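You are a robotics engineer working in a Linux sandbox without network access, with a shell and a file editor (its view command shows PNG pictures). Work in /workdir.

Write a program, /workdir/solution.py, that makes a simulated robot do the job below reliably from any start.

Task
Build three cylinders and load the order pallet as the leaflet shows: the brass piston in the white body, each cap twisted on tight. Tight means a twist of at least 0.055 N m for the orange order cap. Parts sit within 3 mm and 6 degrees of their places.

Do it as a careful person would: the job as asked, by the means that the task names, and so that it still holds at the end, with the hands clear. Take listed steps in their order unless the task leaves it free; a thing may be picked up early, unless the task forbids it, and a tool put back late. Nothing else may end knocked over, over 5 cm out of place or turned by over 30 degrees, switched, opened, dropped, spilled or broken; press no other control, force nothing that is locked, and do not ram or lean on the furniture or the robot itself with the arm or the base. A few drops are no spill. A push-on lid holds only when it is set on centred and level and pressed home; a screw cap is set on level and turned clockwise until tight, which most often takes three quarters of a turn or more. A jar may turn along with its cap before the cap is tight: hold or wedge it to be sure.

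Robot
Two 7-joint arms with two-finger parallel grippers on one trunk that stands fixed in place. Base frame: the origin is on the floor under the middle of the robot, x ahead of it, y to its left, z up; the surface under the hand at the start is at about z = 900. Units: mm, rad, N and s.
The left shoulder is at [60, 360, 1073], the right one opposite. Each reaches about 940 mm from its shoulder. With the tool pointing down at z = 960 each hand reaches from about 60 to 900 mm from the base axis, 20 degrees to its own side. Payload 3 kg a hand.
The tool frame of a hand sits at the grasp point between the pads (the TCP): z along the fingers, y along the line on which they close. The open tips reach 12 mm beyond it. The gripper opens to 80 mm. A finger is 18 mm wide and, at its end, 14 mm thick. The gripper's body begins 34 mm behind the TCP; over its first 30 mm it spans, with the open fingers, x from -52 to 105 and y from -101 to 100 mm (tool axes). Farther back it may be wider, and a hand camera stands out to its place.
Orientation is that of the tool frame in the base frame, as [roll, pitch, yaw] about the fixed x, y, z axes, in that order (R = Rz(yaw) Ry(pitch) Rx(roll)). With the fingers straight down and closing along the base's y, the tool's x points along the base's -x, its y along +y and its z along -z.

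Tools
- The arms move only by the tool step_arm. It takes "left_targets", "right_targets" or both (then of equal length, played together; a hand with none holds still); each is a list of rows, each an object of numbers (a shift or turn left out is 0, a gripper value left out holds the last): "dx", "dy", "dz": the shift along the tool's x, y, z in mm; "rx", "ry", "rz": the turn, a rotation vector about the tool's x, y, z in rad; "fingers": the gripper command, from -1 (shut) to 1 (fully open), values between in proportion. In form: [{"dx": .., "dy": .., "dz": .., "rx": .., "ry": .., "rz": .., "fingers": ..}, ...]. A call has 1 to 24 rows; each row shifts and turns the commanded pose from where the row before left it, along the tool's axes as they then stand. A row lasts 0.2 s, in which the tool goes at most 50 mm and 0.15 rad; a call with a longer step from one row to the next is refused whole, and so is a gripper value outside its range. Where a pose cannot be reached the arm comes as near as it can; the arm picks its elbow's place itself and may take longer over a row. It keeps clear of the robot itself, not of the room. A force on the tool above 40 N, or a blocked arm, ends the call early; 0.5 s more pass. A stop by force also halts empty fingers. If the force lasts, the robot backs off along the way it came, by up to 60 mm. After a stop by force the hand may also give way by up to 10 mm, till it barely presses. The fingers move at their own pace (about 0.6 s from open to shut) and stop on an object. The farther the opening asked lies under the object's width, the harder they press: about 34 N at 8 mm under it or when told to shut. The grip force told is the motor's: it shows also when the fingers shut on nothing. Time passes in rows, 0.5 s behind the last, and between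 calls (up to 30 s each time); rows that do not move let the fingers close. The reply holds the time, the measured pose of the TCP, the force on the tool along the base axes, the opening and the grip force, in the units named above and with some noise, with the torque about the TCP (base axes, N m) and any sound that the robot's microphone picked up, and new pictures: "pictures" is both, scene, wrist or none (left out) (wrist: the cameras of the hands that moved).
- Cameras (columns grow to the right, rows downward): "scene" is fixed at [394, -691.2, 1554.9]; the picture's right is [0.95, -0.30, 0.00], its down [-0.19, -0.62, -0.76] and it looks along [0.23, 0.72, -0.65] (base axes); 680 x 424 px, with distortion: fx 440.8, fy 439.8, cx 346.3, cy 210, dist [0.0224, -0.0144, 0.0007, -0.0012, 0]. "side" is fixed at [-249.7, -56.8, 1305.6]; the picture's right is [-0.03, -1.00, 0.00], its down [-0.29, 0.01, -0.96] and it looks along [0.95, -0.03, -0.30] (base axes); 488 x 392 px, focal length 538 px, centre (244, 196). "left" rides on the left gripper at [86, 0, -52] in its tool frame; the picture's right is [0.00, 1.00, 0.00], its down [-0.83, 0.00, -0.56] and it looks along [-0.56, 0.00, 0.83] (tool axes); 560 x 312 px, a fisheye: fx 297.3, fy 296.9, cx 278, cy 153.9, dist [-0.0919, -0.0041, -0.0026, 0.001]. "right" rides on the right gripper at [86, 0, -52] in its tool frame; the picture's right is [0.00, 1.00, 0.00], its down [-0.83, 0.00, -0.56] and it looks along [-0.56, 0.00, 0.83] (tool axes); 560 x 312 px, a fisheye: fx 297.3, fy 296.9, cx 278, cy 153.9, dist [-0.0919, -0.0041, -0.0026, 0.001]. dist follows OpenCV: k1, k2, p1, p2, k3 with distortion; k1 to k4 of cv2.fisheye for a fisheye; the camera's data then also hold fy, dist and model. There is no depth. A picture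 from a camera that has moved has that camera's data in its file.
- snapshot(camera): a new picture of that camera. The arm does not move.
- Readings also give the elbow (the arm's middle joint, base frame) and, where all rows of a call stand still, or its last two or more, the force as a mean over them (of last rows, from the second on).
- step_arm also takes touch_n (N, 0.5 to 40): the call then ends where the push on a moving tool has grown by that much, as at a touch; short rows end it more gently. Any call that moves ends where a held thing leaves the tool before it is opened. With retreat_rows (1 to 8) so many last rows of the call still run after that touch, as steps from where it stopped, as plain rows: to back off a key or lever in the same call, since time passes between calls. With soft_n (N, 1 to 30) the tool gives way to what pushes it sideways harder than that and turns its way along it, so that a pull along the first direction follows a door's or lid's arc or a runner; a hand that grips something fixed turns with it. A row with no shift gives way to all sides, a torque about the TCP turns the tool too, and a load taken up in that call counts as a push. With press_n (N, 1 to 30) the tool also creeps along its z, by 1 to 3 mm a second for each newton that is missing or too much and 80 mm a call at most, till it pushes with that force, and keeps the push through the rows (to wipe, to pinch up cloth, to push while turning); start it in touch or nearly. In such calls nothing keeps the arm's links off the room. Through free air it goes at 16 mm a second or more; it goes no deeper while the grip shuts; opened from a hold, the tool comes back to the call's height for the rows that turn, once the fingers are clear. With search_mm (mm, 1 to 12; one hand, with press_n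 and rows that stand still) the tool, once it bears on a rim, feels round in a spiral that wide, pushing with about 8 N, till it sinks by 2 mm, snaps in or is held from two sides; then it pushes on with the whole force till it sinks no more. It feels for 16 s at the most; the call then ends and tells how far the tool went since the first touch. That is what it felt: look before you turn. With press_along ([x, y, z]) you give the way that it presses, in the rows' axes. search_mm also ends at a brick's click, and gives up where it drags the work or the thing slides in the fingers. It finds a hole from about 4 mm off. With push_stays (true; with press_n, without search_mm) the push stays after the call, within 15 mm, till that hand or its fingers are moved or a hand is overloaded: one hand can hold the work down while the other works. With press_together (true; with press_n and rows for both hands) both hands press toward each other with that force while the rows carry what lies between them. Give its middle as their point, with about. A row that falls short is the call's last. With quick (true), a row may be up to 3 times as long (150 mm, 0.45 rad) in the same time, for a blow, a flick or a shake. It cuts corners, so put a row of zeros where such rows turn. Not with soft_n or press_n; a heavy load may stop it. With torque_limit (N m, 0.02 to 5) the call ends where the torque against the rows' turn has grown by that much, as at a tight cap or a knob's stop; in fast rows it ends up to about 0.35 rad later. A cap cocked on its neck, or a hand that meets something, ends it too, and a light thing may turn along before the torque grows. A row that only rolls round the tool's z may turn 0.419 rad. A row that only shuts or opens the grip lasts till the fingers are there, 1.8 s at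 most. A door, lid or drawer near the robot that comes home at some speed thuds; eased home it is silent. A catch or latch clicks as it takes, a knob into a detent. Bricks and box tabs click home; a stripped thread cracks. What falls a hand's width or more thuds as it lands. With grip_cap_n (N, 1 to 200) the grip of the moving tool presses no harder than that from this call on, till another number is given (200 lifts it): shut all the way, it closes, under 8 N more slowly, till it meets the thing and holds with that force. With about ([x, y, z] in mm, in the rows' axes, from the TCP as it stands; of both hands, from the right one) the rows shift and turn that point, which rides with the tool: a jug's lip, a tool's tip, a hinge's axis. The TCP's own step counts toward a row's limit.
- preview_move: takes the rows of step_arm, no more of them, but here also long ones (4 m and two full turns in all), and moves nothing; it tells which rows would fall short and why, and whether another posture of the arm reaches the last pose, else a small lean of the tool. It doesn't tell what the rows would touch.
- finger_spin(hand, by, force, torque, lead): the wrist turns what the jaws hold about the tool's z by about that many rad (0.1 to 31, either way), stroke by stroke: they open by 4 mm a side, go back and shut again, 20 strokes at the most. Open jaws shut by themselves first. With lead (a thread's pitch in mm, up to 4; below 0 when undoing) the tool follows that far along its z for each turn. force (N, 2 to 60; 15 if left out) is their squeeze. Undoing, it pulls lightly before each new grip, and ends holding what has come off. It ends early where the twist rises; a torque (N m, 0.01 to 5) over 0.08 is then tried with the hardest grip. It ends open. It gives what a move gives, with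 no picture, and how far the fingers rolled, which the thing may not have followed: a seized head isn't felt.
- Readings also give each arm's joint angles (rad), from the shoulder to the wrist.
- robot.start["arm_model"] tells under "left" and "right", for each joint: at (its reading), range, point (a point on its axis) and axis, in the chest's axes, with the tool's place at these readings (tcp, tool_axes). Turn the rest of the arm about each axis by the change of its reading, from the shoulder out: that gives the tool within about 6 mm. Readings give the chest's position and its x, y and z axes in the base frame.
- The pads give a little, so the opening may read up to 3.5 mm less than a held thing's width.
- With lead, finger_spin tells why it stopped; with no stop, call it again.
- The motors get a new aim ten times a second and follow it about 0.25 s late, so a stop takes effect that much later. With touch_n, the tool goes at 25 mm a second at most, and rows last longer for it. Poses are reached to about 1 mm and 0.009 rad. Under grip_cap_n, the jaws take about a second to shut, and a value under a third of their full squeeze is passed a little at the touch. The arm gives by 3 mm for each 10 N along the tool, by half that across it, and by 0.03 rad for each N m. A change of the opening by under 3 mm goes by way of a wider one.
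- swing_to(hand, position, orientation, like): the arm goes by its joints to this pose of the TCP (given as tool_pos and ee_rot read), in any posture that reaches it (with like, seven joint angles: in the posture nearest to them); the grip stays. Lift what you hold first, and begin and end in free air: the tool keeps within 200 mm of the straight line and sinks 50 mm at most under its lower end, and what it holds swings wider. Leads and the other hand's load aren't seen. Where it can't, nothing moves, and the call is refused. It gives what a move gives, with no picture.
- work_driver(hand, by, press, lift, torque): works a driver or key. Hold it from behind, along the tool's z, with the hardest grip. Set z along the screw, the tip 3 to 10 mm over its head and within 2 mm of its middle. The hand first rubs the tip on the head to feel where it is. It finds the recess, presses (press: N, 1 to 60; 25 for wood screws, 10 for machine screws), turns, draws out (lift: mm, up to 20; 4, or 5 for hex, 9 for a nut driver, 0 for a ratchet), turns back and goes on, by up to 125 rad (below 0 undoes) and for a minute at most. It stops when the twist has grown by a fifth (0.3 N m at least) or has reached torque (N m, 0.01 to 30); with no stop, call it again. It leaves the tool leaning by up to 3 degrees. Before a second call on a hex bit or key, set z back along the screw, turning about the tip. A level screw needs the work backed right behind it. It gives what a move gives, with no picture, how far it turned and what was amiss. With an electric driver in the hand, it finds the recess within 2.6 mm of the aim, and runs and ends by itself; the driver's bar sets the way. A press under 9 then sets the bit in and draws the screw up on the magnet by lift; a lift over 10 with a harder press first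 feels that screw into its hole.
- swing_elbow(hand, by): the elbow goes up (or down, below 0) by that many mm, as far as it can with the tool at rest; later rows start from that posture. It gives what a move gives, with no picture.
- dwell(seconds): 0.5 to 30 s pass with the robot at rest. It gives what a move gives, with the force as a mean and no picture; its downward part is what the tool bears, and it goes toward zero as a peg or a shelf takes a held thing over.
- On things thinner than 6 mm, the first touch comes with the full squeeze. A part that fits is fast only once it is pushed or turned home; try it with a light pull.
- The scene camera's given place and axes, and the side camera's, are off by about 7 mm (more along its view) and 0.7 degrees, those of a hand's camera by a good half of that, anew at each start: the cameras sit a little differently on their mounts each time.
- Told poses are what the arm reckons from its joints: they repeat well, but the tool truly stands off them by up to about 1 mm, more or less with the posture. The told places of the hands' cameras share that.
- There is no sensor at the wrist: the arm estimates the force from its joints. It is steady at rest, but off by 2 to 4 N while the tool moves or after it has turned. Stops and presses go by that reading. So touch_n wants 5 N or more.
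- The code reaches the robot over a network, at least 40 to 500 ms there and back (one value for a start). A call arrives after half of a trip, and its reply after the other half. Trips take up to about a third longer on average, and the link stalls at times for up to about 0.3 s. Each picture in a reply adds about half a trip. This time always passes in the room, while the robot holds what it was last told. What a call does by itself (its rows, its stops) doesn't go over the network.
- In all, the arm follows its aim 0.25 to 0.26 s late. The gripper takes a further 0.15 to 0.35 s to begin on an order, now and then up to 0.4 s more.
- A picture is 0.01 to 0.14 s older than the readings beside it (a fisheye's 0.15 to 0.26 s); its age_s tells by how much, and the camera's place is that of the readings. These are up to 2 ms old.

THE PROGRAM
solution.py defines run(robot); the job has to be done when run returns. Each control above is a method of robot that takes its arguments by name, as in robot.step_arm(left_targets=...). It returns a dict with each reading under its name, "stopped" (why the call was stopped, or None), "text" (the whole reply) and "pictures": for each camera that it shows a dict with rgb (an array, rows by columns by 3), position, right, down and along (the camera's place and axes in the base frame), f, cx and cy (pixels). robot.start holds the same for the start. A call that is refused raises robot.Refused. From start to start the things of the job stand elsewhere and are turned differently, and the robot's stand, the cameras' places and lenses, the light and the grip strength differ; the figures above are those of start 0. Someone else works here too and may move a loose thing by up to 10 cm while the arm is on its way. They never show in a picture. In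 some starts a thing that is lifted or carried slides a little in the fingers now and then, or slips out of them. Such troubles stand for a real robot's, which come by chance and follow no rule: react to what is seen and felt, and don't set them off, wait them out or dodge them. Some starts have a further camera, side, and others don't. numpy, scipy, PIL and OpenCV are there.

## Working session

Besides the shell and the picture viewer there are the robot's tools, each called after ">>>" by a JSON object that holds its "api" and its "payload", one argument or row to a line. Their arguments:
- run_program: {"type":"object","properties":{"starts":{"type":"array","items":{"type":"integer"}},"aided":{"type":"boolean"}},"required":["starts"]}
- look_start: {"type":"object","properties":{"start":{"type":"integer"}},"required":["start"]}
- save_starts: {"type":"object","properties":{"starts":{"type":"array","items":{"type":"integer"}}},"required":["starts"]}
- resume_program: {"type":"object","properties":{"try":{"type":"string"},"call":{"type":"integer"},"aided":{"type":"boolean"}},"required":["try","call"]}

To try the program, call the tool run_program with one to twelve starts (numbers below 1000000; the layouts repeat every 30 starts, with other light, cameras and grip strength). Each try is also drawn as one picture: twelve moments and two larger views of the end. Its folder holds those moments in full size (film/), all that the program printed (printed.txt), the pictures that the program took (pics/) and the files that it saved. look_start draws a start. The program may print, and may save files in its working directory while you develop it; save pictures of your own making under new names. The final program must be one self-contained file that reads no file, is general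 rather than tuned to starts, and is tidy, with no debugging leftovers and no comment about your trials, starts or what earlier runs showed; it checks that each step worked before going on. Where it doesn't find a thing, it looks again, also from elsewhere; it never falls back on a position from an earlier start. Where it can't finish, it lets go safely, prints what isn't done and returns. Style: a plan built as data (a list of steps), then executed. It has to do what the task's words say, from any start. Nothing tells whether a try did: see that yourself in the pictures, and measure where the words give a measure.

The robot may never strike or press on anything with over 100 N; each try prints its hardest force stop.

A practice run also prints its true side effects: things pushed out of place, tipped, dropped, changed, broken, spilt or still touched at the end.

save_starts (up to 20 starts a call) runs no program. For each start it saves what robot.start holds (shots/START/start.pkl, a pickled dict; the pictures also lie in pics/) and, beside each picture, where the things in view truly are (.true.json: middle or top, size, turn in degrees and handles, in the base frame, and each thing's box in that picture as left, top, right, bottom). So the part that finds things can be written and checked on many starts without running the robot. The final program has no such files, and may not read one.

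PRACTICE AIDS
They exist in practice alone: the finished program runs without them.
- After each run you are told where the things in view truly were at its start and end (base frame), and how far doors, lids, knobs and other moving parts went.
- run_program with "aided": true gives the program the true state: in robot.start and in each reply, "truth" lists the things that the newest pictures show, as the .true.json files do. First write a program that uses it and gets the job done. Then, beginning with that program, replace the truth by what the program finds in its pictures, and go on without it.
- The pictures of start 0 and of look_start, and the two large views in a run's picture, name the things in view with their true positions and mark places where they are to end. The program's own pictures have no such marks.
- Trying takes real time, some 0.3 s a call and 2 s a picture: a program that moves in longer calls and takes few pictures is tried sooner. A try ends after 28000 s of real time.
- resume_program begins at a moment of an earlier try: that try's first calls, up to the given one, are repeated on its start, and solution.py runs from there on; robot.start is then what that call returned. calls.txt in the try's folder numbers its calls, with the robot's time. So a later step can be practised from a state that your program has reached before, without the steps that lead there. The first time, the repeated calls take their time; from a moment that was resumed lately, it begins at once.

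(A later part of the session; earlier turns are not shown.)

```bash
cd /workdir; wc -l src/*.py; cat src/a_base.py src/b1_vision.py
```

```text
  142 src/a_base.py
  325 src/b1_vision.py
   88 src/b2_things.py
  100 src/c_reach.py
   79 src/d_find.py
  142 src/e_arm.py
  252 src/f1_cell.py
  180 src/f2_scout.py
  194 src/g1_plan.py
  252 src/g2_hands.py
  154 src/h_job.py
   33 src/z_dev.py
 1941 total
"""Builds three cylinders on the order pallet and loads the data carrier, as the leaflet shows.

Everything is found with the hand cameras, which are first calibrated on the pallet.  Lengths are in
mm.  The pallet's frame has its origin in the middle of the top plate, x toward the leaflet, y to the
left; a part's frame has its origin in the middle of its foot and z along its axis.
"""
import math
from collections import Counter
from dataclasses import dataclass, field, replace
from itertools import product

import cv2
import numpy as np
from scipy.ndimage import gaussian_filter1d
from scipy.optimize import least_squares
from scipy.spatial.transform import Rotation

# ---------------------------------------------------------------- geometry

UP = np.array([0.0, 0.0, 1.0])


def unit(v):
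    return v / (np.linalg.norm(v, axis=-1, keepdims=True) + 1e-12)


def wrap(angle):
    return (angle + math.pi) % (2 * math.pi) - math.pi


def turn(vector):
    return cv2.Rodrigues(np.asarray(vector, float))[0]


def turn_vector(matrix):
    return Rotation.from_matrix(matrix).as_rotvec()


def swing(a, b):
    """The shortest turn that takes direction a to direction b."""
    axis = np.cross(a, b)
    if np.linalg.norm(axis) < 1e-6:
        axis = np.cross(a, [0.6, 0.8, 0.0])
    return turn(unit(axis) * math.acos(np.clip(a @ b, -1, 1)))


def fingers_down(heading, pitch=0.0):
    """Tool axes with the camera facing along heading and the fingers swung forward by pitch."""
    return turn(UP * heading) @ turn([0, -pitch, 0]) @ np.diag([-1.0, 1.0, -1.0])


@dataclass(frozen=True, eq=False)
class Pose:
    p: np.ndarray
    R: np.ndarray = field(default_factory=lambda: np.eye(3))

    def __call__(self, points):
        return np.asarray(points, float) @ self.R.T + self.p

    def __matmul__(self, other):
        return Pose(self(other.p), self.R @ other.R)

    def local(self, points):
        return (np.asarray(points, float) - self.p) @ self.R

    def inverse(self):
        return Pose(-self.p @ self.R, self.R.T)

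    def moved(self, shift):
        return Pose(self.p + shift, self.R)

    def raised(self, height):
        return self.moved(UP * height)

    def at_height(self, z):
        return self.raised(z - self.p[2])

    def turned(self, angle, about=None):
        """Turned round the vertical through a point."""
        about, R = self.p if about is None else about, turn(UP * angle)
        return Pose(about + R @ (self.p - about), R @ self.R)

    def nudged(self, step):
        """Shifted by step[:3] and turned by step[3:], both along its own axes."""
        return self @ Pose(np.asarray(step[:3], float), turn(step[3:6]))

    @property
    def axis(self):
        return self.R[:, 2]

    @property
    def lean(self):
        return math.acos(np.clip(self.R[2, 2], -1, 1))

    @property
    def heading(self):
        return math.atan2(-self.R[0, 1], self.R[1, 1])


def flat(x, y, z, heading=0.0):
    return Pose(np.array([x, y, z], float), turn(UP * heading))


def gap(a, b):
    """Distance between two points, seen from above."""
    return math.hypot(a[0] - b[0], a[1] - b[1])


def grid(*ranges):
    return np.stack(np.meshgrid(*ranges, indexing='ij'), -1).reshape(-1, len(ranges)).astype(float)


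def span(low, high, step):
    return np.linspace(low, high, max(2, math.ceil(abs(high - low) / step) + 1))


def spokes(count):
    angles = np.arange(count) * 2 * math.pi / count
    return np.stack([np.cos(angles), np.sin(angles), 0 * angles], 1)


def box_distance(points, low, high):
    """Signed distance from points to an axis-aligned box."""
    out = np.maximum(low - points, points - high)
    return np.linalg.norm(np.maximum(out, 0), axis=-1) + np.minimum(out.max(-1), 0)


def box_hides(eye, points, low, high):
    """Which lines of sight from eye to points pass through an axis-aligned box."""
    way = points - eye + 1e-9
    a, b = (low - eye) / way, (high - eye) / way
    enter, leave = np.minimum(a, b).max(-1), np.maximum(a, b).min(-1)
    return (enter < leave) & (enter < 1) & (leave > 0)


def cylinder_hides(eye, points, radius, bottom, top):
    """Which lines of sight from eye to points pass through a cylinder round the z axis."""
    way = points - eye + 1e-9
    a, b = (bottom - eye[2]) / way[:, 2], (top - eye[2]) / way[:, 2]
    enter, leave = np.maximum(np.minimum(a, b), 0), np.minimum(np.maximum(a, b), 1)
    nearest = np.clip(-(way[:, :2] @ eye[:2]) / (way[:, :2] ** 2).sum(1), enter, leave)
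    return (enter < leave) & (np.linalg.norm(eye[:2] + nearest[:, None] * way[:, :2], axis=1) < radius)

# ---------------------------------------------------------------- pictures

# hue and its tolerance in degrees, least and most saturation
COLOURS = {
    'red': (1, 10, 0.40, 9), 'orange': (20, 9, 0.55, 9), 'brass': (45, 14, 0.27, 0.80),
    'yellow': (46, 11, 0.64, 9), 'beige': (39, 16, 0.18, 0.62),
    'green': (137, 40, 0.25, 9), 'blue': (-139, 28, 0.42, 9),
}
CHROMA = np.array([[1, -0.5, -0.5], [0, 0.866, -0.866]], np.float32)


def ramp(x, width):
    return np.clip(0.5 + x / width, 0, 1)


def white_balance(rgb):
    """Channel gains that make most of a picture grey."""
    pixels = rgb[::4, ::4].reshape(-1, 3).astype(np.float32)
    pixels = pixels[(pixels.min(1) > 25) & (pixels.max(1) < 250)]
    if len(pixels) < 100:
        return np.ones(3, np.float32)
    return 1 / np.median(pixels / pixels.mean(1, keepdims=True), axis=0)


class View:
    """A picture, its camera, and the things known to block its sight."""

    def __init__(self, picture, balance=None):
        self.lens = {key: picture.get(key) for key in ('f', 'fy', 'cx', 'cy', 'dist', 'model')}
        self.rgb = picture['rgb'].astype(np.float32) * (white_balance(picture['rgb']) if balance is None else balance)
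        u, _, v = np.linalg.svd(np.array([picture['right'], picture['down'], picture['along']], float).T)
        self.told = self.camera = Pose(np.array(picture['position'], float), u @ v)
        self.blockers, self.layers = [], {}

    def project(self, points, camera=None):
        q, lens = (camera or self.camera).local(points), self.lens
        r = np.hypot(q[..., 0], q[..., 1]) + 1e-9
        if lens['model'] == 'fisheye':
            angle, k = np.minimum(np.arctan2(r, q[..., 2]), 1.5), lens['dist']
            a2 = angle * angle
            scale = angle * (1 + a2 * (k[0] + a2 * (k[1] + a2 * (k[2] + a2 * k[3])))) / r
        else:
            scale = 1 / np.maximum(q[..., 2], r / 3)
            if lens['dist'] is not None:
                a2 = np.minimum((r * scale) ** 2, 1)
                scale = scale * (1 + a2 * (lens['dist'][0] + a2 * lens['dist'][1]))
        return np.stack([lens['f'] * scale * q[..., 0] + lens['cx'],
                         (lens['fy'] or lens['f']) * scale * q[..., 1] + lens['cy']], -1)

    def shows(self, pixels, border=5):
        height, width = self.rgb.shape[:2]
        x, y = pixels[..., 0], pixels[..., 1]
        inside = (x > border) & (x < width - border) & (y > border) & (y < height - border)
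        if self.lens['model'] == 'fisheye':
            inside &= np.hypot(x - self.lens['cx'], y - self.lens['cy']) < 0.92 * self.lens['f']
        return inside

    def sees(self, points, blockers=()):
        seen = self.shows(self.project(points))
        for blocker in (*self.blockers, *blockers):
            seen &= ~blocker.hides(self.camera.p, points)
        return seen

    def at(self, image, points):
        """What an image of this view holds at these points of the room."""
        return sample(image, self.project(points)[None])[0]

    def level(self, pose, point, z):
        """The pose moved along the line of sight to one of its points, until that is at height z."""
        point = pose(point)
        way = point - self.camera.p
        return pose.moved(way * (z - point[2]) / way[2])

    def layer(self, tone, linear=False):
        """How much each pixel has this tone; a linear layer keeps blurred edges in their true place."""
        if (tone, linear) not in self.layers:
            self.layers[tone, linear] = self.make_layer(tone, linear).astype(np.float32)
        return self.layers[tone, linear]

    def make_layer(self, tone, linear):
        if tone not in COLOURS:
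            grey, sign = self.rgb.mean(2), -1 if tone == 'dark' else 1
            return sign * (grey if linear else 2.5 * np.log(cv2.GaussianBlur(grey, (0, 0), 0.6) + 12))
        hue, tolerance, least, most = COLOURS[tone]
        along = np.array([math.cos(math.radians(hue)), math.sin(math.radians(hue))], np.float32)
        if linear:
            return self.rgb @ (along @ CHROMA)
        smooth = cv2.GaussianBlur(self.rgb, (0, 0), 0.7)
        chroma = smooth @ CHROMA.T
        strength, aside = chroma @ along, np.abs(chroma @ [-along[1], along[0]])
        saturation = strength / (smooth.mean(2) + 4)
        return (ramp(tolerance - np.degrees(np.arctan2(aside, strength)), 0.6 * tolerance)
                * ramp(saturation - least, 0.6 * least) * ramp(most - saturation, 0.15))


def sample(image, pixels):
    shape = pixels.shape[:-1]
    rows = pixels.reshape(shape[0], -1, 2).astype(np.float32)
    values = cv2.remap(image, rows, None, cv2.INTER_LINEAR, borderMode=cv2.BORDER_REPLICATE)
    return values.reshape(shape + image.shape[2:])


# ---------------------------------------------------------------- shapes

def facing(points, tangents, outward, eye):
    """Edge points with tangents so directed that the edge's own tone lies on one side in every picture."""
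    side = np.sign((np.cross(tangents, outward) * (points - eye)).sum(1))
    return points, tangents * side[:, None]


def ring(x, y, z, radius, count):
    """A level circle as points, tangents and outward directions; a radius below 0 turns it inside out."""
    out = spokes(count)
    return [x, y, z] + abs(radius) * out, np.cross(UP, out), math.copysign(1, radius) * out


def line(a, b, outward, step):
    count = max(3, round(math.dist(a, b) / step))
    points = np.linspace(a, b, 2 * count + 1)[1::2]
    return points, np.tile(unit(np.subtract(b, a)), (count, 1)), np.tile(np.asarray(outward, float), (count, 1))


def rectangle(x0, x1, y0, y1, z, step, corner=1.5):
    return [line([x0, y0 + corner, z], [x0, y1 - corner, z], [-1, 0, 0], step),
            line([x1, y0 + corner, z], [x1, y1 - corner, z], [1, 0, 0], step),
            line([x0 + corner, y0, z], [x1 - corner, y0, z], [0, -1, 0], step),
            line([x0 + corner, y1, z], [x1 - corner, y1, z], [0, 1, 0], step)]


def joined(pieces):
    return [np.vstack(arrays) for arrays in zip(*pieces)]


class Drawing:
    """Fixed edges by tone, the boxes that block sight, and points of the surface."""

    def __init__(self, strokes, boxes, cloud):
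        self.strokes = {tone: joined(pieces) for tone, pieces in strokes.items()}
        self.boxes, self.cloud = np.array(boxes, float), cloud

    def edges(self, eye):
        return [(tone, *facing(*stroke, eye)) for tone, stroke in self.strokes.items()]

    def hides(self, eye, points):
        hidden = np.zeros(len(points), bool)
        for low, high in self.boxes:
            hidden |= box_hides(eye, points, low, high)
        return hidden


class Lathe:
    """A stack of bevelled cylinders (radius, bottom, top) of one tone, with rings (radius, height) on top."""

    def __init__(self, tone, stack, rings=(), bevel=0.2):
        self.tone, self.stack, self.rings, self.bevel = tone, stack, rings, bevel
        self.radius, self.height = max(c[0] for c in stack), stack[-1][2]
        self.cloud = np.vstack([spokes(max(6, round(1.5 * r))) * r + UP * z for radius, bottom, top in stack
                                for r in span(radius, 0, 7) for z in ((bottom, top) if r == radius else (top,))])

    def hides(self, eye, points, margin=1.0, skip=None):
        hidden = np.zeros(len(points), bool)
        for index, (radius, bottom, top) in enumerate(self.stack):
            if index != skip:
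                hidden |= cylinder_hides(eye, points, radius + margin, bottom - margin, top + margin)
        return hidden

    def silhouette(self, eye):
        pieces = []
        for index, (radius, bottom, top) in enumerate(self.stack):
            own = []
            for z, up in ((bottom + self.bevel, -1), (top - self.bevel, 1)):
                points, tangents, out = ring(0, 0, z, radius, int(12 + 1.8 * radius))
                keep = ((out * (eye - points)).sum(1) > 0) != (up * (eye[2] - z) > 0)
                own.append((points[keep], tangents[keep], out[keep] + up * UP))
            distance = math.hypot(eye[0], eye[1])
            for side in (-1, 1) if distance > 1.5 * radius else ():
                angle = math.atan2(eye[1], eye[0]) + side * math.acos(radius / distance)
                out = np.array([math.cos(angle), math.sin(angle), 0])
                own.append(line(radius * out + UP * bottom, radius * out + UP * top, out, 2.5))
            points, tangents, out = joined(own)
            free = ~self.hides(eye, eye + 2 * (points - eye), 0.6, skip=index)
            pieces.append((points[free], tangents[free], out[free]))
        return joined(pieces)

    def edges(self, eye):
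        found = [(self.tone, *facing(*self.silhouette(eye), eye))]
        if self.rings and eye[2] > self.height + 0.25 * math.hypot(eye[0], eye[1]):
            circles = joined([ring(0, 0, z, r, int(8 + 1.4 * abs(r))) for r, z in self.rings])
            found.append(('light', *facing(*circles, eye)))
        return found


@dataclass(eq=False)
class Thing:
    shape: object
    pose: Pose
    name: str = ''
    score: float = 0.0

    def hides(self, eye, points):
        return self.shape.hides(self.pose.local(eye), self.pose.local(points))

    @property
    def cloud(self):
        return self.pose(self.shape.cloud)

    @property
    def fallen(self):
        return self.pose.lean > 0.5

    @property
    def middle(self):
        return self.pose(UP * self.shape.height / 2)


# ---------------------------------------------------------------- fitting shapes to pictures

def visible_edges(shape, pose, view, blockers):
    """The edges that this view should show, in the shape's frame, and their share of all edges."""
    edges, total = [], 0
    for tone, points, tangents in shape.edges(pose.local(view.camera.p)):
        seen = view.sees(pose(points), blockers)
        total += len(points)
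        if seen.any():
            edges.append((tone, points[seen], tangents[seen]))
    return edges, sum(len(edge[1]) for edge in edges) / max(total, 1)


def pixels_and_normals(view, points, tangents):
    pixels = view.project(points)
    along = unit(view.project(points + 0.2 * tangents) - pixels)
    return pixels, np.stack([-along[..., 1], along[..., 0]], -1)


def contrast(shape, pose, shifts, views, blockers=(), reach=1.6):
    """How well the views show the shape's edges, from -1 to 1, for each shift of the pose."""
    total, count = np.zeros(len(shifts)), 0
    for view in views:
        for tone, points, tangents in visible_edges(shape, pose, view, blockers)[0]:
            pixels, normals = pixels_and_normals(view, pose(points) + shifts[:, None], tangents @ pose.R.T)
            layer = view.layer(tone)
            step = sample(layer, pixels - reach * normals) - sample(layer, pixels + reach * normals)
            total += (np.tanh(2 * step) * view.shows(pixels)).sum(1)
            count += len(points)
    return total / max(count, 20)


def search(shape, poses, radius, step, views, blockers=(), reach=1.6):
    """The best of these poses, each shifted sideways by up to radius, with its contrast."""
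    offsets = np.arange(-(radius // step), radius // step + 1) * step
    shifts, best = grid(offsets, offsets, [0]), (-1.0, poses[0])
    for pose in poses:
        scores = contrast(shape, pose, shifts, views, blockers, reach)
        if scores.max() > best[0]:
            best = scores.max(), pose.moved(shifts[scores.argmax()])
    return best


def find_edges(shape, pose, view, blockers, reach):
    """Looks across each expected edge: the points found, their pixels and normals, and how many were sought."""
    steps, found, sought = np.arange(-reach - 2, reach + 2.1, 0.5), [], 0
    for tone, points, tangents in visible_edges(shape, pose, view, blockers)[0]:
        pixels, normals = pixels_and_normals(view, pose(points), tangents @ pose.R.T)
        across = pixels[:, None] + steps[:, None] * normals[:, None]
        slope = -2 * gaussian_filter1d(sample(view.layer(tone, True), across), 1.4, axis=1, order=1)
        slope /= sample(view.layer('light', True), across).mean(1, keepdims=True) + 20
        if tone == 'white':  # its shaded side may be darker than what lies behind it
            slope = np.abs(slope)
        rows, peak = np.arange(len(points)), 4 + slope[:, 4:-4].argmax(1)
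        before, at, after = (slope[rows, peak + k] for k in (-1, 0, 1))
        offset = steps[peak] + 0.25 * (before - after) / np.minimum(before - 2 * at + after, -1e-6)
        good = (at > 0.025) & (at >= before) & (at >= after)
        if tone in COLOURS:
            good &= sample(view.layer(tone), pixels + (offset[:, None] - 2) * normals) > 0.3
        found.append((points[good], (pixels + offset[:, None] * normals)[good], normals[good]))
        sought += len(points)
    return (*(joined(found) if found else (np.zeros((0, 3)), np.zeros((0, 2)), np.zeros((0, 2)))), sought)


def misses(view, pose, marks, camera=None):
    points, pixels, normals, _ = marks
    return ((view.project(pose(points), camera) - pixels) * normals).sum(1)


def solve(errors, x, spread, scale):
    """Robust least squares on pixel errors; each unknown is drawn toward 0 within its spread."""
    free = spread > 0

    def residuals(y):
        full = np.zeros(len(x))
        full[free] = y * spread[free]
        e = errors(full)
        return np.concatenate([np.sign(e) * scale * np.sqrt(np.log1p((e / scale) ** 2)), y])

    result = np.zeros(len(x))
    result[free] = least_squares(residuals, x[free] / spread[free], max_nfev=12, xtol=1e-3).x * spread[free]
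    return result


def refine(shape, pose, spread, views, blockers=(), reaches=(4, 2.5, 2), frame=None):
    """The pose that fits the edges best, and the share of the edges that lie where it puts them.

    spread tells how far the pose may be off along and about the axes of frame.
    """
    frame, x = frame or pose, np.zeros(6)
    offset = frame.inverse() @ pose
    for reach in reaches:
        marks = [find_edges(shape, frame.nudged(x) @ offset, view, blockers, reach) for view in views]

        def errors(y):
            tried = frame.nudged(y) @ offset
            return np.concatenate([misses(view, tried, m) for view, m in zip(views, marks)])

        x = solve(errors, x, np.asarray(spread, float), reach / 3)
    return frame.nudged(x) @ offset, (np.abs(errors(x)) < 1.1).sum() / max(sum(m[3] for m in marks), 20)


def track(shape, pose, spread, others, radius, view, blockers=(), frame=None):
    """Refines a pose; if it fits badly, also the best of some other poses, each shifted by up to radius."""
    fits = [refine(shape, pose, spread, [view], blockers, (6, 3, 2), frame)]
    if fits[0][1] < 0.7:
        _, pose = search(shape, others, radius, 1, [view], blockers, 2.5)
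        fits.append(refine(shape, pose, spread, [view], blockers, (4, 3, 2), frame))
    return fits[-1] if fits[-1][1] > fits[0][1] + 0.08 else fits[0]
```

```bash
cd /workdir; cat src/b2_things.py src/c_reach.py src/d_find.py
```

```text
# ---------------------------------------------------------------- the things of the job

PALLET_HEIGHT, POCKET_DEPTH, POCKET_RADIUS = 41.0, 6.5, 20.5
TRAY_FLOOR, TRAY_RIM = 3.9, 8.5
POCKETS = {'green': (32.9, 57.35), 'white': (32.9, -57.35), 'blue': (-32.9, -57.35), 'carrier': (-32.9, 57.35)}

PALLET = Drawing(
    {'dark': [ring(x, y, 0, POCKET_RADIUS, 36) for x, y in POCKETS.values()] + [ring(0, 0, 0, 2.4, 8)],
     'green': rectangle(30.1, 50.05, -22, 22, 0, 3),
     'light': rectangle(-51.4, -38.4, -28.1, 24.05, 0, 3)},
    [[[-56, -84, -PALLET_HEIGHT], [56, 84, -0.3]], [[-62, -89, -PALLET_HEIGHT], [62, 89, -12]]],
    np.vstack([grid(span(-55, 55, 5), span(-83, 83, 5), [0]),
               grid([-61, 61], span(-88, 88, 5), [-12, -26]), grid(span(-61, 61, 5), [-88, 88], [-12, -26])]))


class Tray(Drawing):
    def __init__(self, tone, depth, width):
        x, y = self.half = np.array([depth, width]) / 2
        rim = np.vstack([grid([-x, 3 - x, x - 3, x], span(-y, y, 3), [TRAY_RIM]),
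                         grid(span(-x, x, 3), [-y, 3 - y, y - 3, y], [TRAY_RIM])])
        super().__init__({tone: rectangle(-x, x, -y, y, TRAY_RIM, 6, corner=10)}, [], rim)


class Easel(Drawing):
    """The leaflet on its stand, taken as a solid wedge.  Its frame lies in the middle of the sheet's foot."""
    LEAN, DEPTH, HALF, HEIGHT = 138.0, 193.0, 210.0, 265.0

    def __init__(self):
        y, slope = self.HALF, np.array([self.LEAN, 0, self.HEIGHT])
        rows = [np.vstack([grid([-3], span(-y, y, 10), [0]), grid(span(0, (1 - t) * self.DEPTH, 9), [-y, y], [0])])
                + t * slope for t in span(0, 1, 0.03)]
        sides = [line([0, side, 0], [0, side, 0] + slope / 2, [0, side, 0], 7) for side in (-y, y)]
        super().__init__({'light': [line([0, -y, 1], [0, y, 1], [-1, 0, -1], 10), *sides]},
                         [[[-3, -y - 3, -5], [self.DEPTH + 5, y + 3, 14]]], np.vstack(rows))

    def hides(self, eye, points):
        shear = np.array([[1, 0, 0], [0, 1, 0], [-self.LEAN / self.HEIGHT, 0, 1]])
        high = np.array([6, self.HALF + 3, self.HEIGHT + 3])
        return super().hides(eye, points) | box_hides(eye @ shear, points @ shear, [-6, -high[1], 0], high)


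EASEL = Easel()
PARTS_TRAY, BODY_TRAY = Tray('light', 156, 200), Tray('beige', 156, 124)
KEY_SET = Drawing(
    {'red': [line([-18, -50, 0], [-18, 50, 0], [-1, 0, -1], 5), line([18, -50, 28], [18, 50, 28], [1, 0, 1], 5),
             *(line([-18, y, 0], [-18, y, 28], [0, y, 0], 4) for y in (-52.5, 52.5))]},
    [[[-20, -55, -2], [20, 55, 30]]], grid(span(-18, 18, 4), span(-52.5, 52.5, 4), [28]))


@dataclass(frozen=True, eq=False)
class Kind:
    shape: Lathe
    holds: tuple  # heights of the finger tips over the foot when it is gripped, the best first
    width: float  # width at those heights
    entered: float  # how far the foot is under the rim of its place once it is surely in
    sink: float  # and how far once it is seated

    @property
    def lying_hold(self):
        """Where along its axis it is gripped once it has fallen over."""
        return self.holds[0] + 1 if self.width < self.shape.radius else self.shape.height / 2

    def fits(self, opening):
        """Whether the shut fingers stand as they do on this part; their pads give a little."""
        return self.width - 3.5 < opening < self.width + 0.7


def body(tone, height, bore):
    rings = [(-17.1, height), (12.3, height - 0.55), (-bore, height - 0.55)]
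    shape = Lathe(tone, [(19.8, 0, height)], rings + [(19.8, height)] * (tone == 'white'), 0.15)
    return Kind(shape, (height - 11,), 39.6, 4, POCKET_DEPTH)


def piston(tone, radius, sink):
    return Kind(Lathe(tone, [(radius, 0, 4), (3.7, 4, 21)], bevel=0.55), (14,), 7.4, 5, sink)


KINDS = {
    'blue body': body('blue', 25, 10.65),
    'white body': body('white', 22, 8.75),
    'green body': body('green', 25, 10.65),
    'data carrier': Kind(Lathe('yellow', [(20, 0, 18)], bevel=0.6), (10,), 40, 4, POCKET_DEPTH),
    'brass piston': piston('brass', 7.9, 19.5),
    'red piston': piston('red', 9.8, 22.5),
    'spring': Kind(Lathe('dark', [(7.25, 0, 14)]), (7.5, 10), 14.5, 3, 17),
    'cap': Kind(Lathe('orange', [(14.5, 0, 4.2), (19.9, 4.2, 8.3)]), (5.2, 6.1), 39.8, 1.5, 4.2),
}

# ---------------------------------------------------------------- what an arm can reach, and what it would hit

FINGER_TIP, FINGER_HALF = 11.9, 9.0
CAMERA_PLACE, CAMERA_AXIS = np.array([86.0, 0.0, -52.0]), unit(np.array([-0.56, 0.0, 0.83]))
UPPER_ARM, FOREARM, WRIST_OFFSET, WRIST_BEHIND = 326.6, 392.8, 88.0, 207.0
FOREARM_BEND, ARM_RADIUS = 0.212, 62.0
SHORTEST_REACH, LONGEST_REACH = 190.0, 714.0
WRIST_ROOM, CAMERA_ROOM = 212.0, 135.0  # from the other shoulder
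ROLL_RANGE, LEAST_BEND = (-3.42, 1.85), 0.3
HAND_BOXES = np.array([
    [[-22, -104, -150], [22, 104, -34]],
    [[-54, -19, -86], [-22, 19, -46]],
    [[72, -14, -85], [107, 14, -46]],
    [[22, -9, -105], [80, 9, -68]],
    [[-90, -70, -170], [60, 70, -112]],
], float)


def finger_boxes(opening, sweep=0.0):
    """Both fingers as boxes in the tool frame, the tips first, with the way that each sweeps as it shuts."""
    half, boxes = opening / 2, []
    for width, thick, top, bottom in ((FINGER_HALF, 15, -8, FINGER_TIP), (10, 22, -16, -8), (11, 28, -34, -16)):
        boxes.append([[-width, half - sweep, top], [width, half + thick, bottom]])
        boxes.append([[-width, -half - thick, top], [width, sweep - half, bottom]])
    return np.array(boxes, float)


class Reach:
    """An arm with its elbow up, in the plane through shoulder and wrist."""

    def __init__(self, shoulder):
        self.shoulder = np.asarray(shoulder, float)
        self.side = math.copysign(1, self.shoulder[1])
        self.snags = []  # poses that have led to trouble

    def posture(self, tool):
        """Elbow, wrist, the point behind the hand, the wrist's bend and the hand's roll."""
        behind = tool.p - WRIST_BEHIND * tool.axis
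        forearm = unit(behind - self.shoulder)
        for _ in range(3):
            ahead = unit(forearm - tool.axis * (forearm @ tool.axis))
            wrist = behind - WRIST_OFFSET * ahead
            length = np.linalg.norm(wrist - self.shoulder)
            along = (wrist - self.shoulder) / length
            above = unit(UP - along * along[2])
            foot = min(UPPER_ARM, (UPPER_ARM ** 2 - FOREARM ** 2 + length ** 2) / (2 * length))
            rise = math.sqrt(max(0, UPPER_ARM ** 2 - foot ** 2))
            dip = math.atan2(rise, length - foot) + FOREARM_BEND
            forearm = along * math.cos(dip) - above * math.sin(dip)
        roll = self.side * math.atan2(-ahead @ tool.R[:, 1], -ahead @ tool.R[:, 0])
        middle = sum(ROLL_RANGE) / 2
        bend = math.copysign(math.acos(np.clip(forearm @ tool.axis, -1, 1)), ahead @ along)
        return self.shoulder + along * foot + above * rise, wrist, behind, bend, middle + wrap(roll - middle)

    def strain(self, tool):
        """0 for an easy pose, about 1 near the arm's limits, more where it has had trouble, inf beyond its limits."""
        _, wrist, behind, bend, roll = self.posture(tool)
        length, other = math.dist(wrist, self.shoulder), self.shoulder * [1, -1, 1]
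        spare = min(roll - ROLL_RANGE[0], ROLL_RANGE[1] - roll, bend - LEAST_BEND)
        slack = min(length - SHORTEST_REACH, LONGEST_REACH - length, math.dist(wrist, other) - WRIST_ROOM,
                    math.dist(behind, other) - WRIST_ROOM, math.dist(tool(CAMERA_PLACE), other) - CAMERA_ROOM)
        if slack < 0 or spare < 0:
            return math.inf
        snags = sum(gap(snag.p, tool.p) < 20 and np.linalg.norm(snag.R - tool.R) < 0.5 for snag in self.snags)
        return max(0, 1 - slack / 24) + max(0, 1 - spare / 0.35) + 3 * snags

    def bones(self, tool):
        """Points along the middle of wrist and forearm."""
        elbow, wrist, behind, _, _ = self.posture(tool)
        return np.vstack([np.linspace(behind, wrist, 3), np.linspace(wrist, elbow, 9)[1:]])

    def heading(self, tool):
        """The tool's heading, counted the way round that the wrist can roll."""
        out = tool.p - self.shoulder
        guess = math.atan2(out[1], out[0]) + self.side * self.posture(tool)[4]
        return guess + wrap(tool.heading - guess)

    def between(self, a, b, step=42.0, angle=0.14):
        """Poses from a (left out) to b, no farther apart than step and angle."""
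        first, last = self.heading(a), self.heading(b)
        start, end = turn(-UP * first) @ a.R, turn(-UP * last) @ b.R
        tilt = turn_vector(start.T @ end)
        count = math.ceil(max(np.linalg.norm(b.p - a.p) / step,
                              (abs(last - first) + np.linalg.norm(tilt)) / angle, 1e-6))
        return [Pose(a.p + t * (b.p - a.p), turn(UP * (first + t * (last - first))) @ start @ turn(t * tilt))
                for t in np.arange(1, count + 1) / count]

    def clearance(self, tool, opening, cloud, table, sweep=0.0):
        """The least distance from fingers, hand and forearm to a cloud of points and to the table."""
        local = tool.local(cloud[np.linalg.norm(cloud - tool.p, axis=1) < 230])
        boxes = np.vstack([finger_boxes(opening, sweep), HAND_BOXES])
        lowest = tool.p[2] + (boxes * tool.R[2]).min(1).sum(1)
        least = min(lowest[2:].min() - table, 8 * (lowest[:2].min() - table), 40)
        if len(local):
            least = min(least, box_distance(local[:, None], boxes[:, 0], boxes[:, 1]).min())
        tall = cloud[cloud[:, 2] > table + 90]
        if len(tall):
            least = min(least, np.linalg.norm(tall[:, None] - self.bones(tool), axis=2).min() - ARM_RADIUS)
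        return least

# ---------------------------------------------------------------- finding things

def peaks(image, smooth, apart, least, most):
    """Rows and columns of the highest local maxima."""
    image = cv2.GaussianBlur(image, (0, 0), smooth)
    top = (image >= cv2.dilate(image, np.ones((apart, apart), np.uint8))) & (image > least)
    rows, columns = np.nonzero(top)
    order = np.argsort(-image[rows, columns])[:most]
    return list(zip(rows[order], columns[order]))


def plane(frame, xs, ys, z=0.0):
    return frame(grid(xs, ys, [z])).reshape(len(xs), len(ys), 3)


def pallet_guesses(views, top):
    """Poses of the pallet, the likeliest first, from patches that may be its green label."""
    guesses, label = [], np.array([40.0, 0, 0])
    for view in views:
        points = plane(flat(0, 0, top), np.arange(100, 1100, 3), np.arange(-800, 800, 3))
        pixels = view.project(points)
        green = sample(view.layer('green'), pixels) * view.shows(pixels)
        for row, column in peaks(green, 3, 13, 0.35, 8):
            poses = [Pose(points[row, column] - turn(UP * a) @ label, turn(UP * a))
                     for a in np.radians(np.arange(0, 360, 10))]
            _, pose = search(PALLET, poses, 3, 3, [view], reach=3.5)
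            poses = [pose.turned(a, pose(label)) for a in np.radians([-4, -2, 0, 2, 4])]
            guesses.append(search(PALLET, poses, 3, 1, [view], reach=2))
    return sorted(guesses, key=lambda guess: -guess[0])


def locate(shape, expected, views, blockers):
    """A large thing that stands near expected, sought first close by and then farther round, or None."""
    for radius, angle, least in ((6, 0.03, 0.6), (57, 0.12, 0.3)):
        poses = [expected.turned(a) for a in span(-angle, angle, 0.03)]
        _, pose = search(shape, poses, radius, 3, views, blockers, 2.5)
        _, pose = search(shape, [pose.turned(a) for a in span(-0.02, 0.02, 0.01)], 4, 1, views, blockers)
        pose, share = refine(shape, pose, [2, 2, 0, 0, 0, 0.02], views, blockers, (2.5, 2))
        if share > least:
            return Thing(shape, pose, score=share)
    return None


def salience(view, tone):
    """Where in the picture a part of this tone may be."""
    if tone in COLOURS:
        return view.layer(tone)
    size = 15 if tone == 'dark' else 11
    return cv2.morphologyEx(view.layer(tone), cv2.MORPH_TOPHAT, np.ones((size, size), np.uint8))


def resting(shape, point, axis):
    """The pose of a part that has its middle over point, its axis along axis, and rests at point's height."""
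    R = swing(UP, axis)
    lowest = min(z * axis[2] - r * math.hypot(*axis[:2]) for r, *ends in shape.stack for z in ends)
    return Pose(np.array([*(point - axis * shape.height / 2)[:2], point[2] - lowest]), R)


def droop(shape):
    """How far the axis of a lying part dips toward its narrow top."""
    (wide, _, shoulder), (narrow, _, top) = shape.stack[0], shape.stack[-1]
    return math.atan2(max(0, wide - narrow), top - shoulder)


def fallen_axes(shape):
    """The directions that the axis of a part may have once it has fallen over."""
    lying = list(spokes(12) * math.cos(droop(shape)) - UP * math.sin(droop(shape)))
    return [-UP] if shape.stack[0][0] < shape.radius else lying


def coil_evidence(body, view):
    """How surely a view shows a spring in a body's bore, from 0 to 1: it greys a coloured bore, darkens a white one."""
    out, coil = spokes(36), body.pose(UP * 21)
    if body.shape.tone in COLOURS:
        colours = view.at(view.rgb, coil + 6.4 * out)
        return ramp(0.59 - np.ptp(colours, axis=1).mean() / colours.max(1).mean(), 0.3)
    rim = view.at(view.rgb, body.pose(UP * body.shape.height) + 11 * out)
    return ramp(0.19 - view.at(view.rgb, coil + 5.8 * out).mean() / np.median(rim), 0.15)
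```

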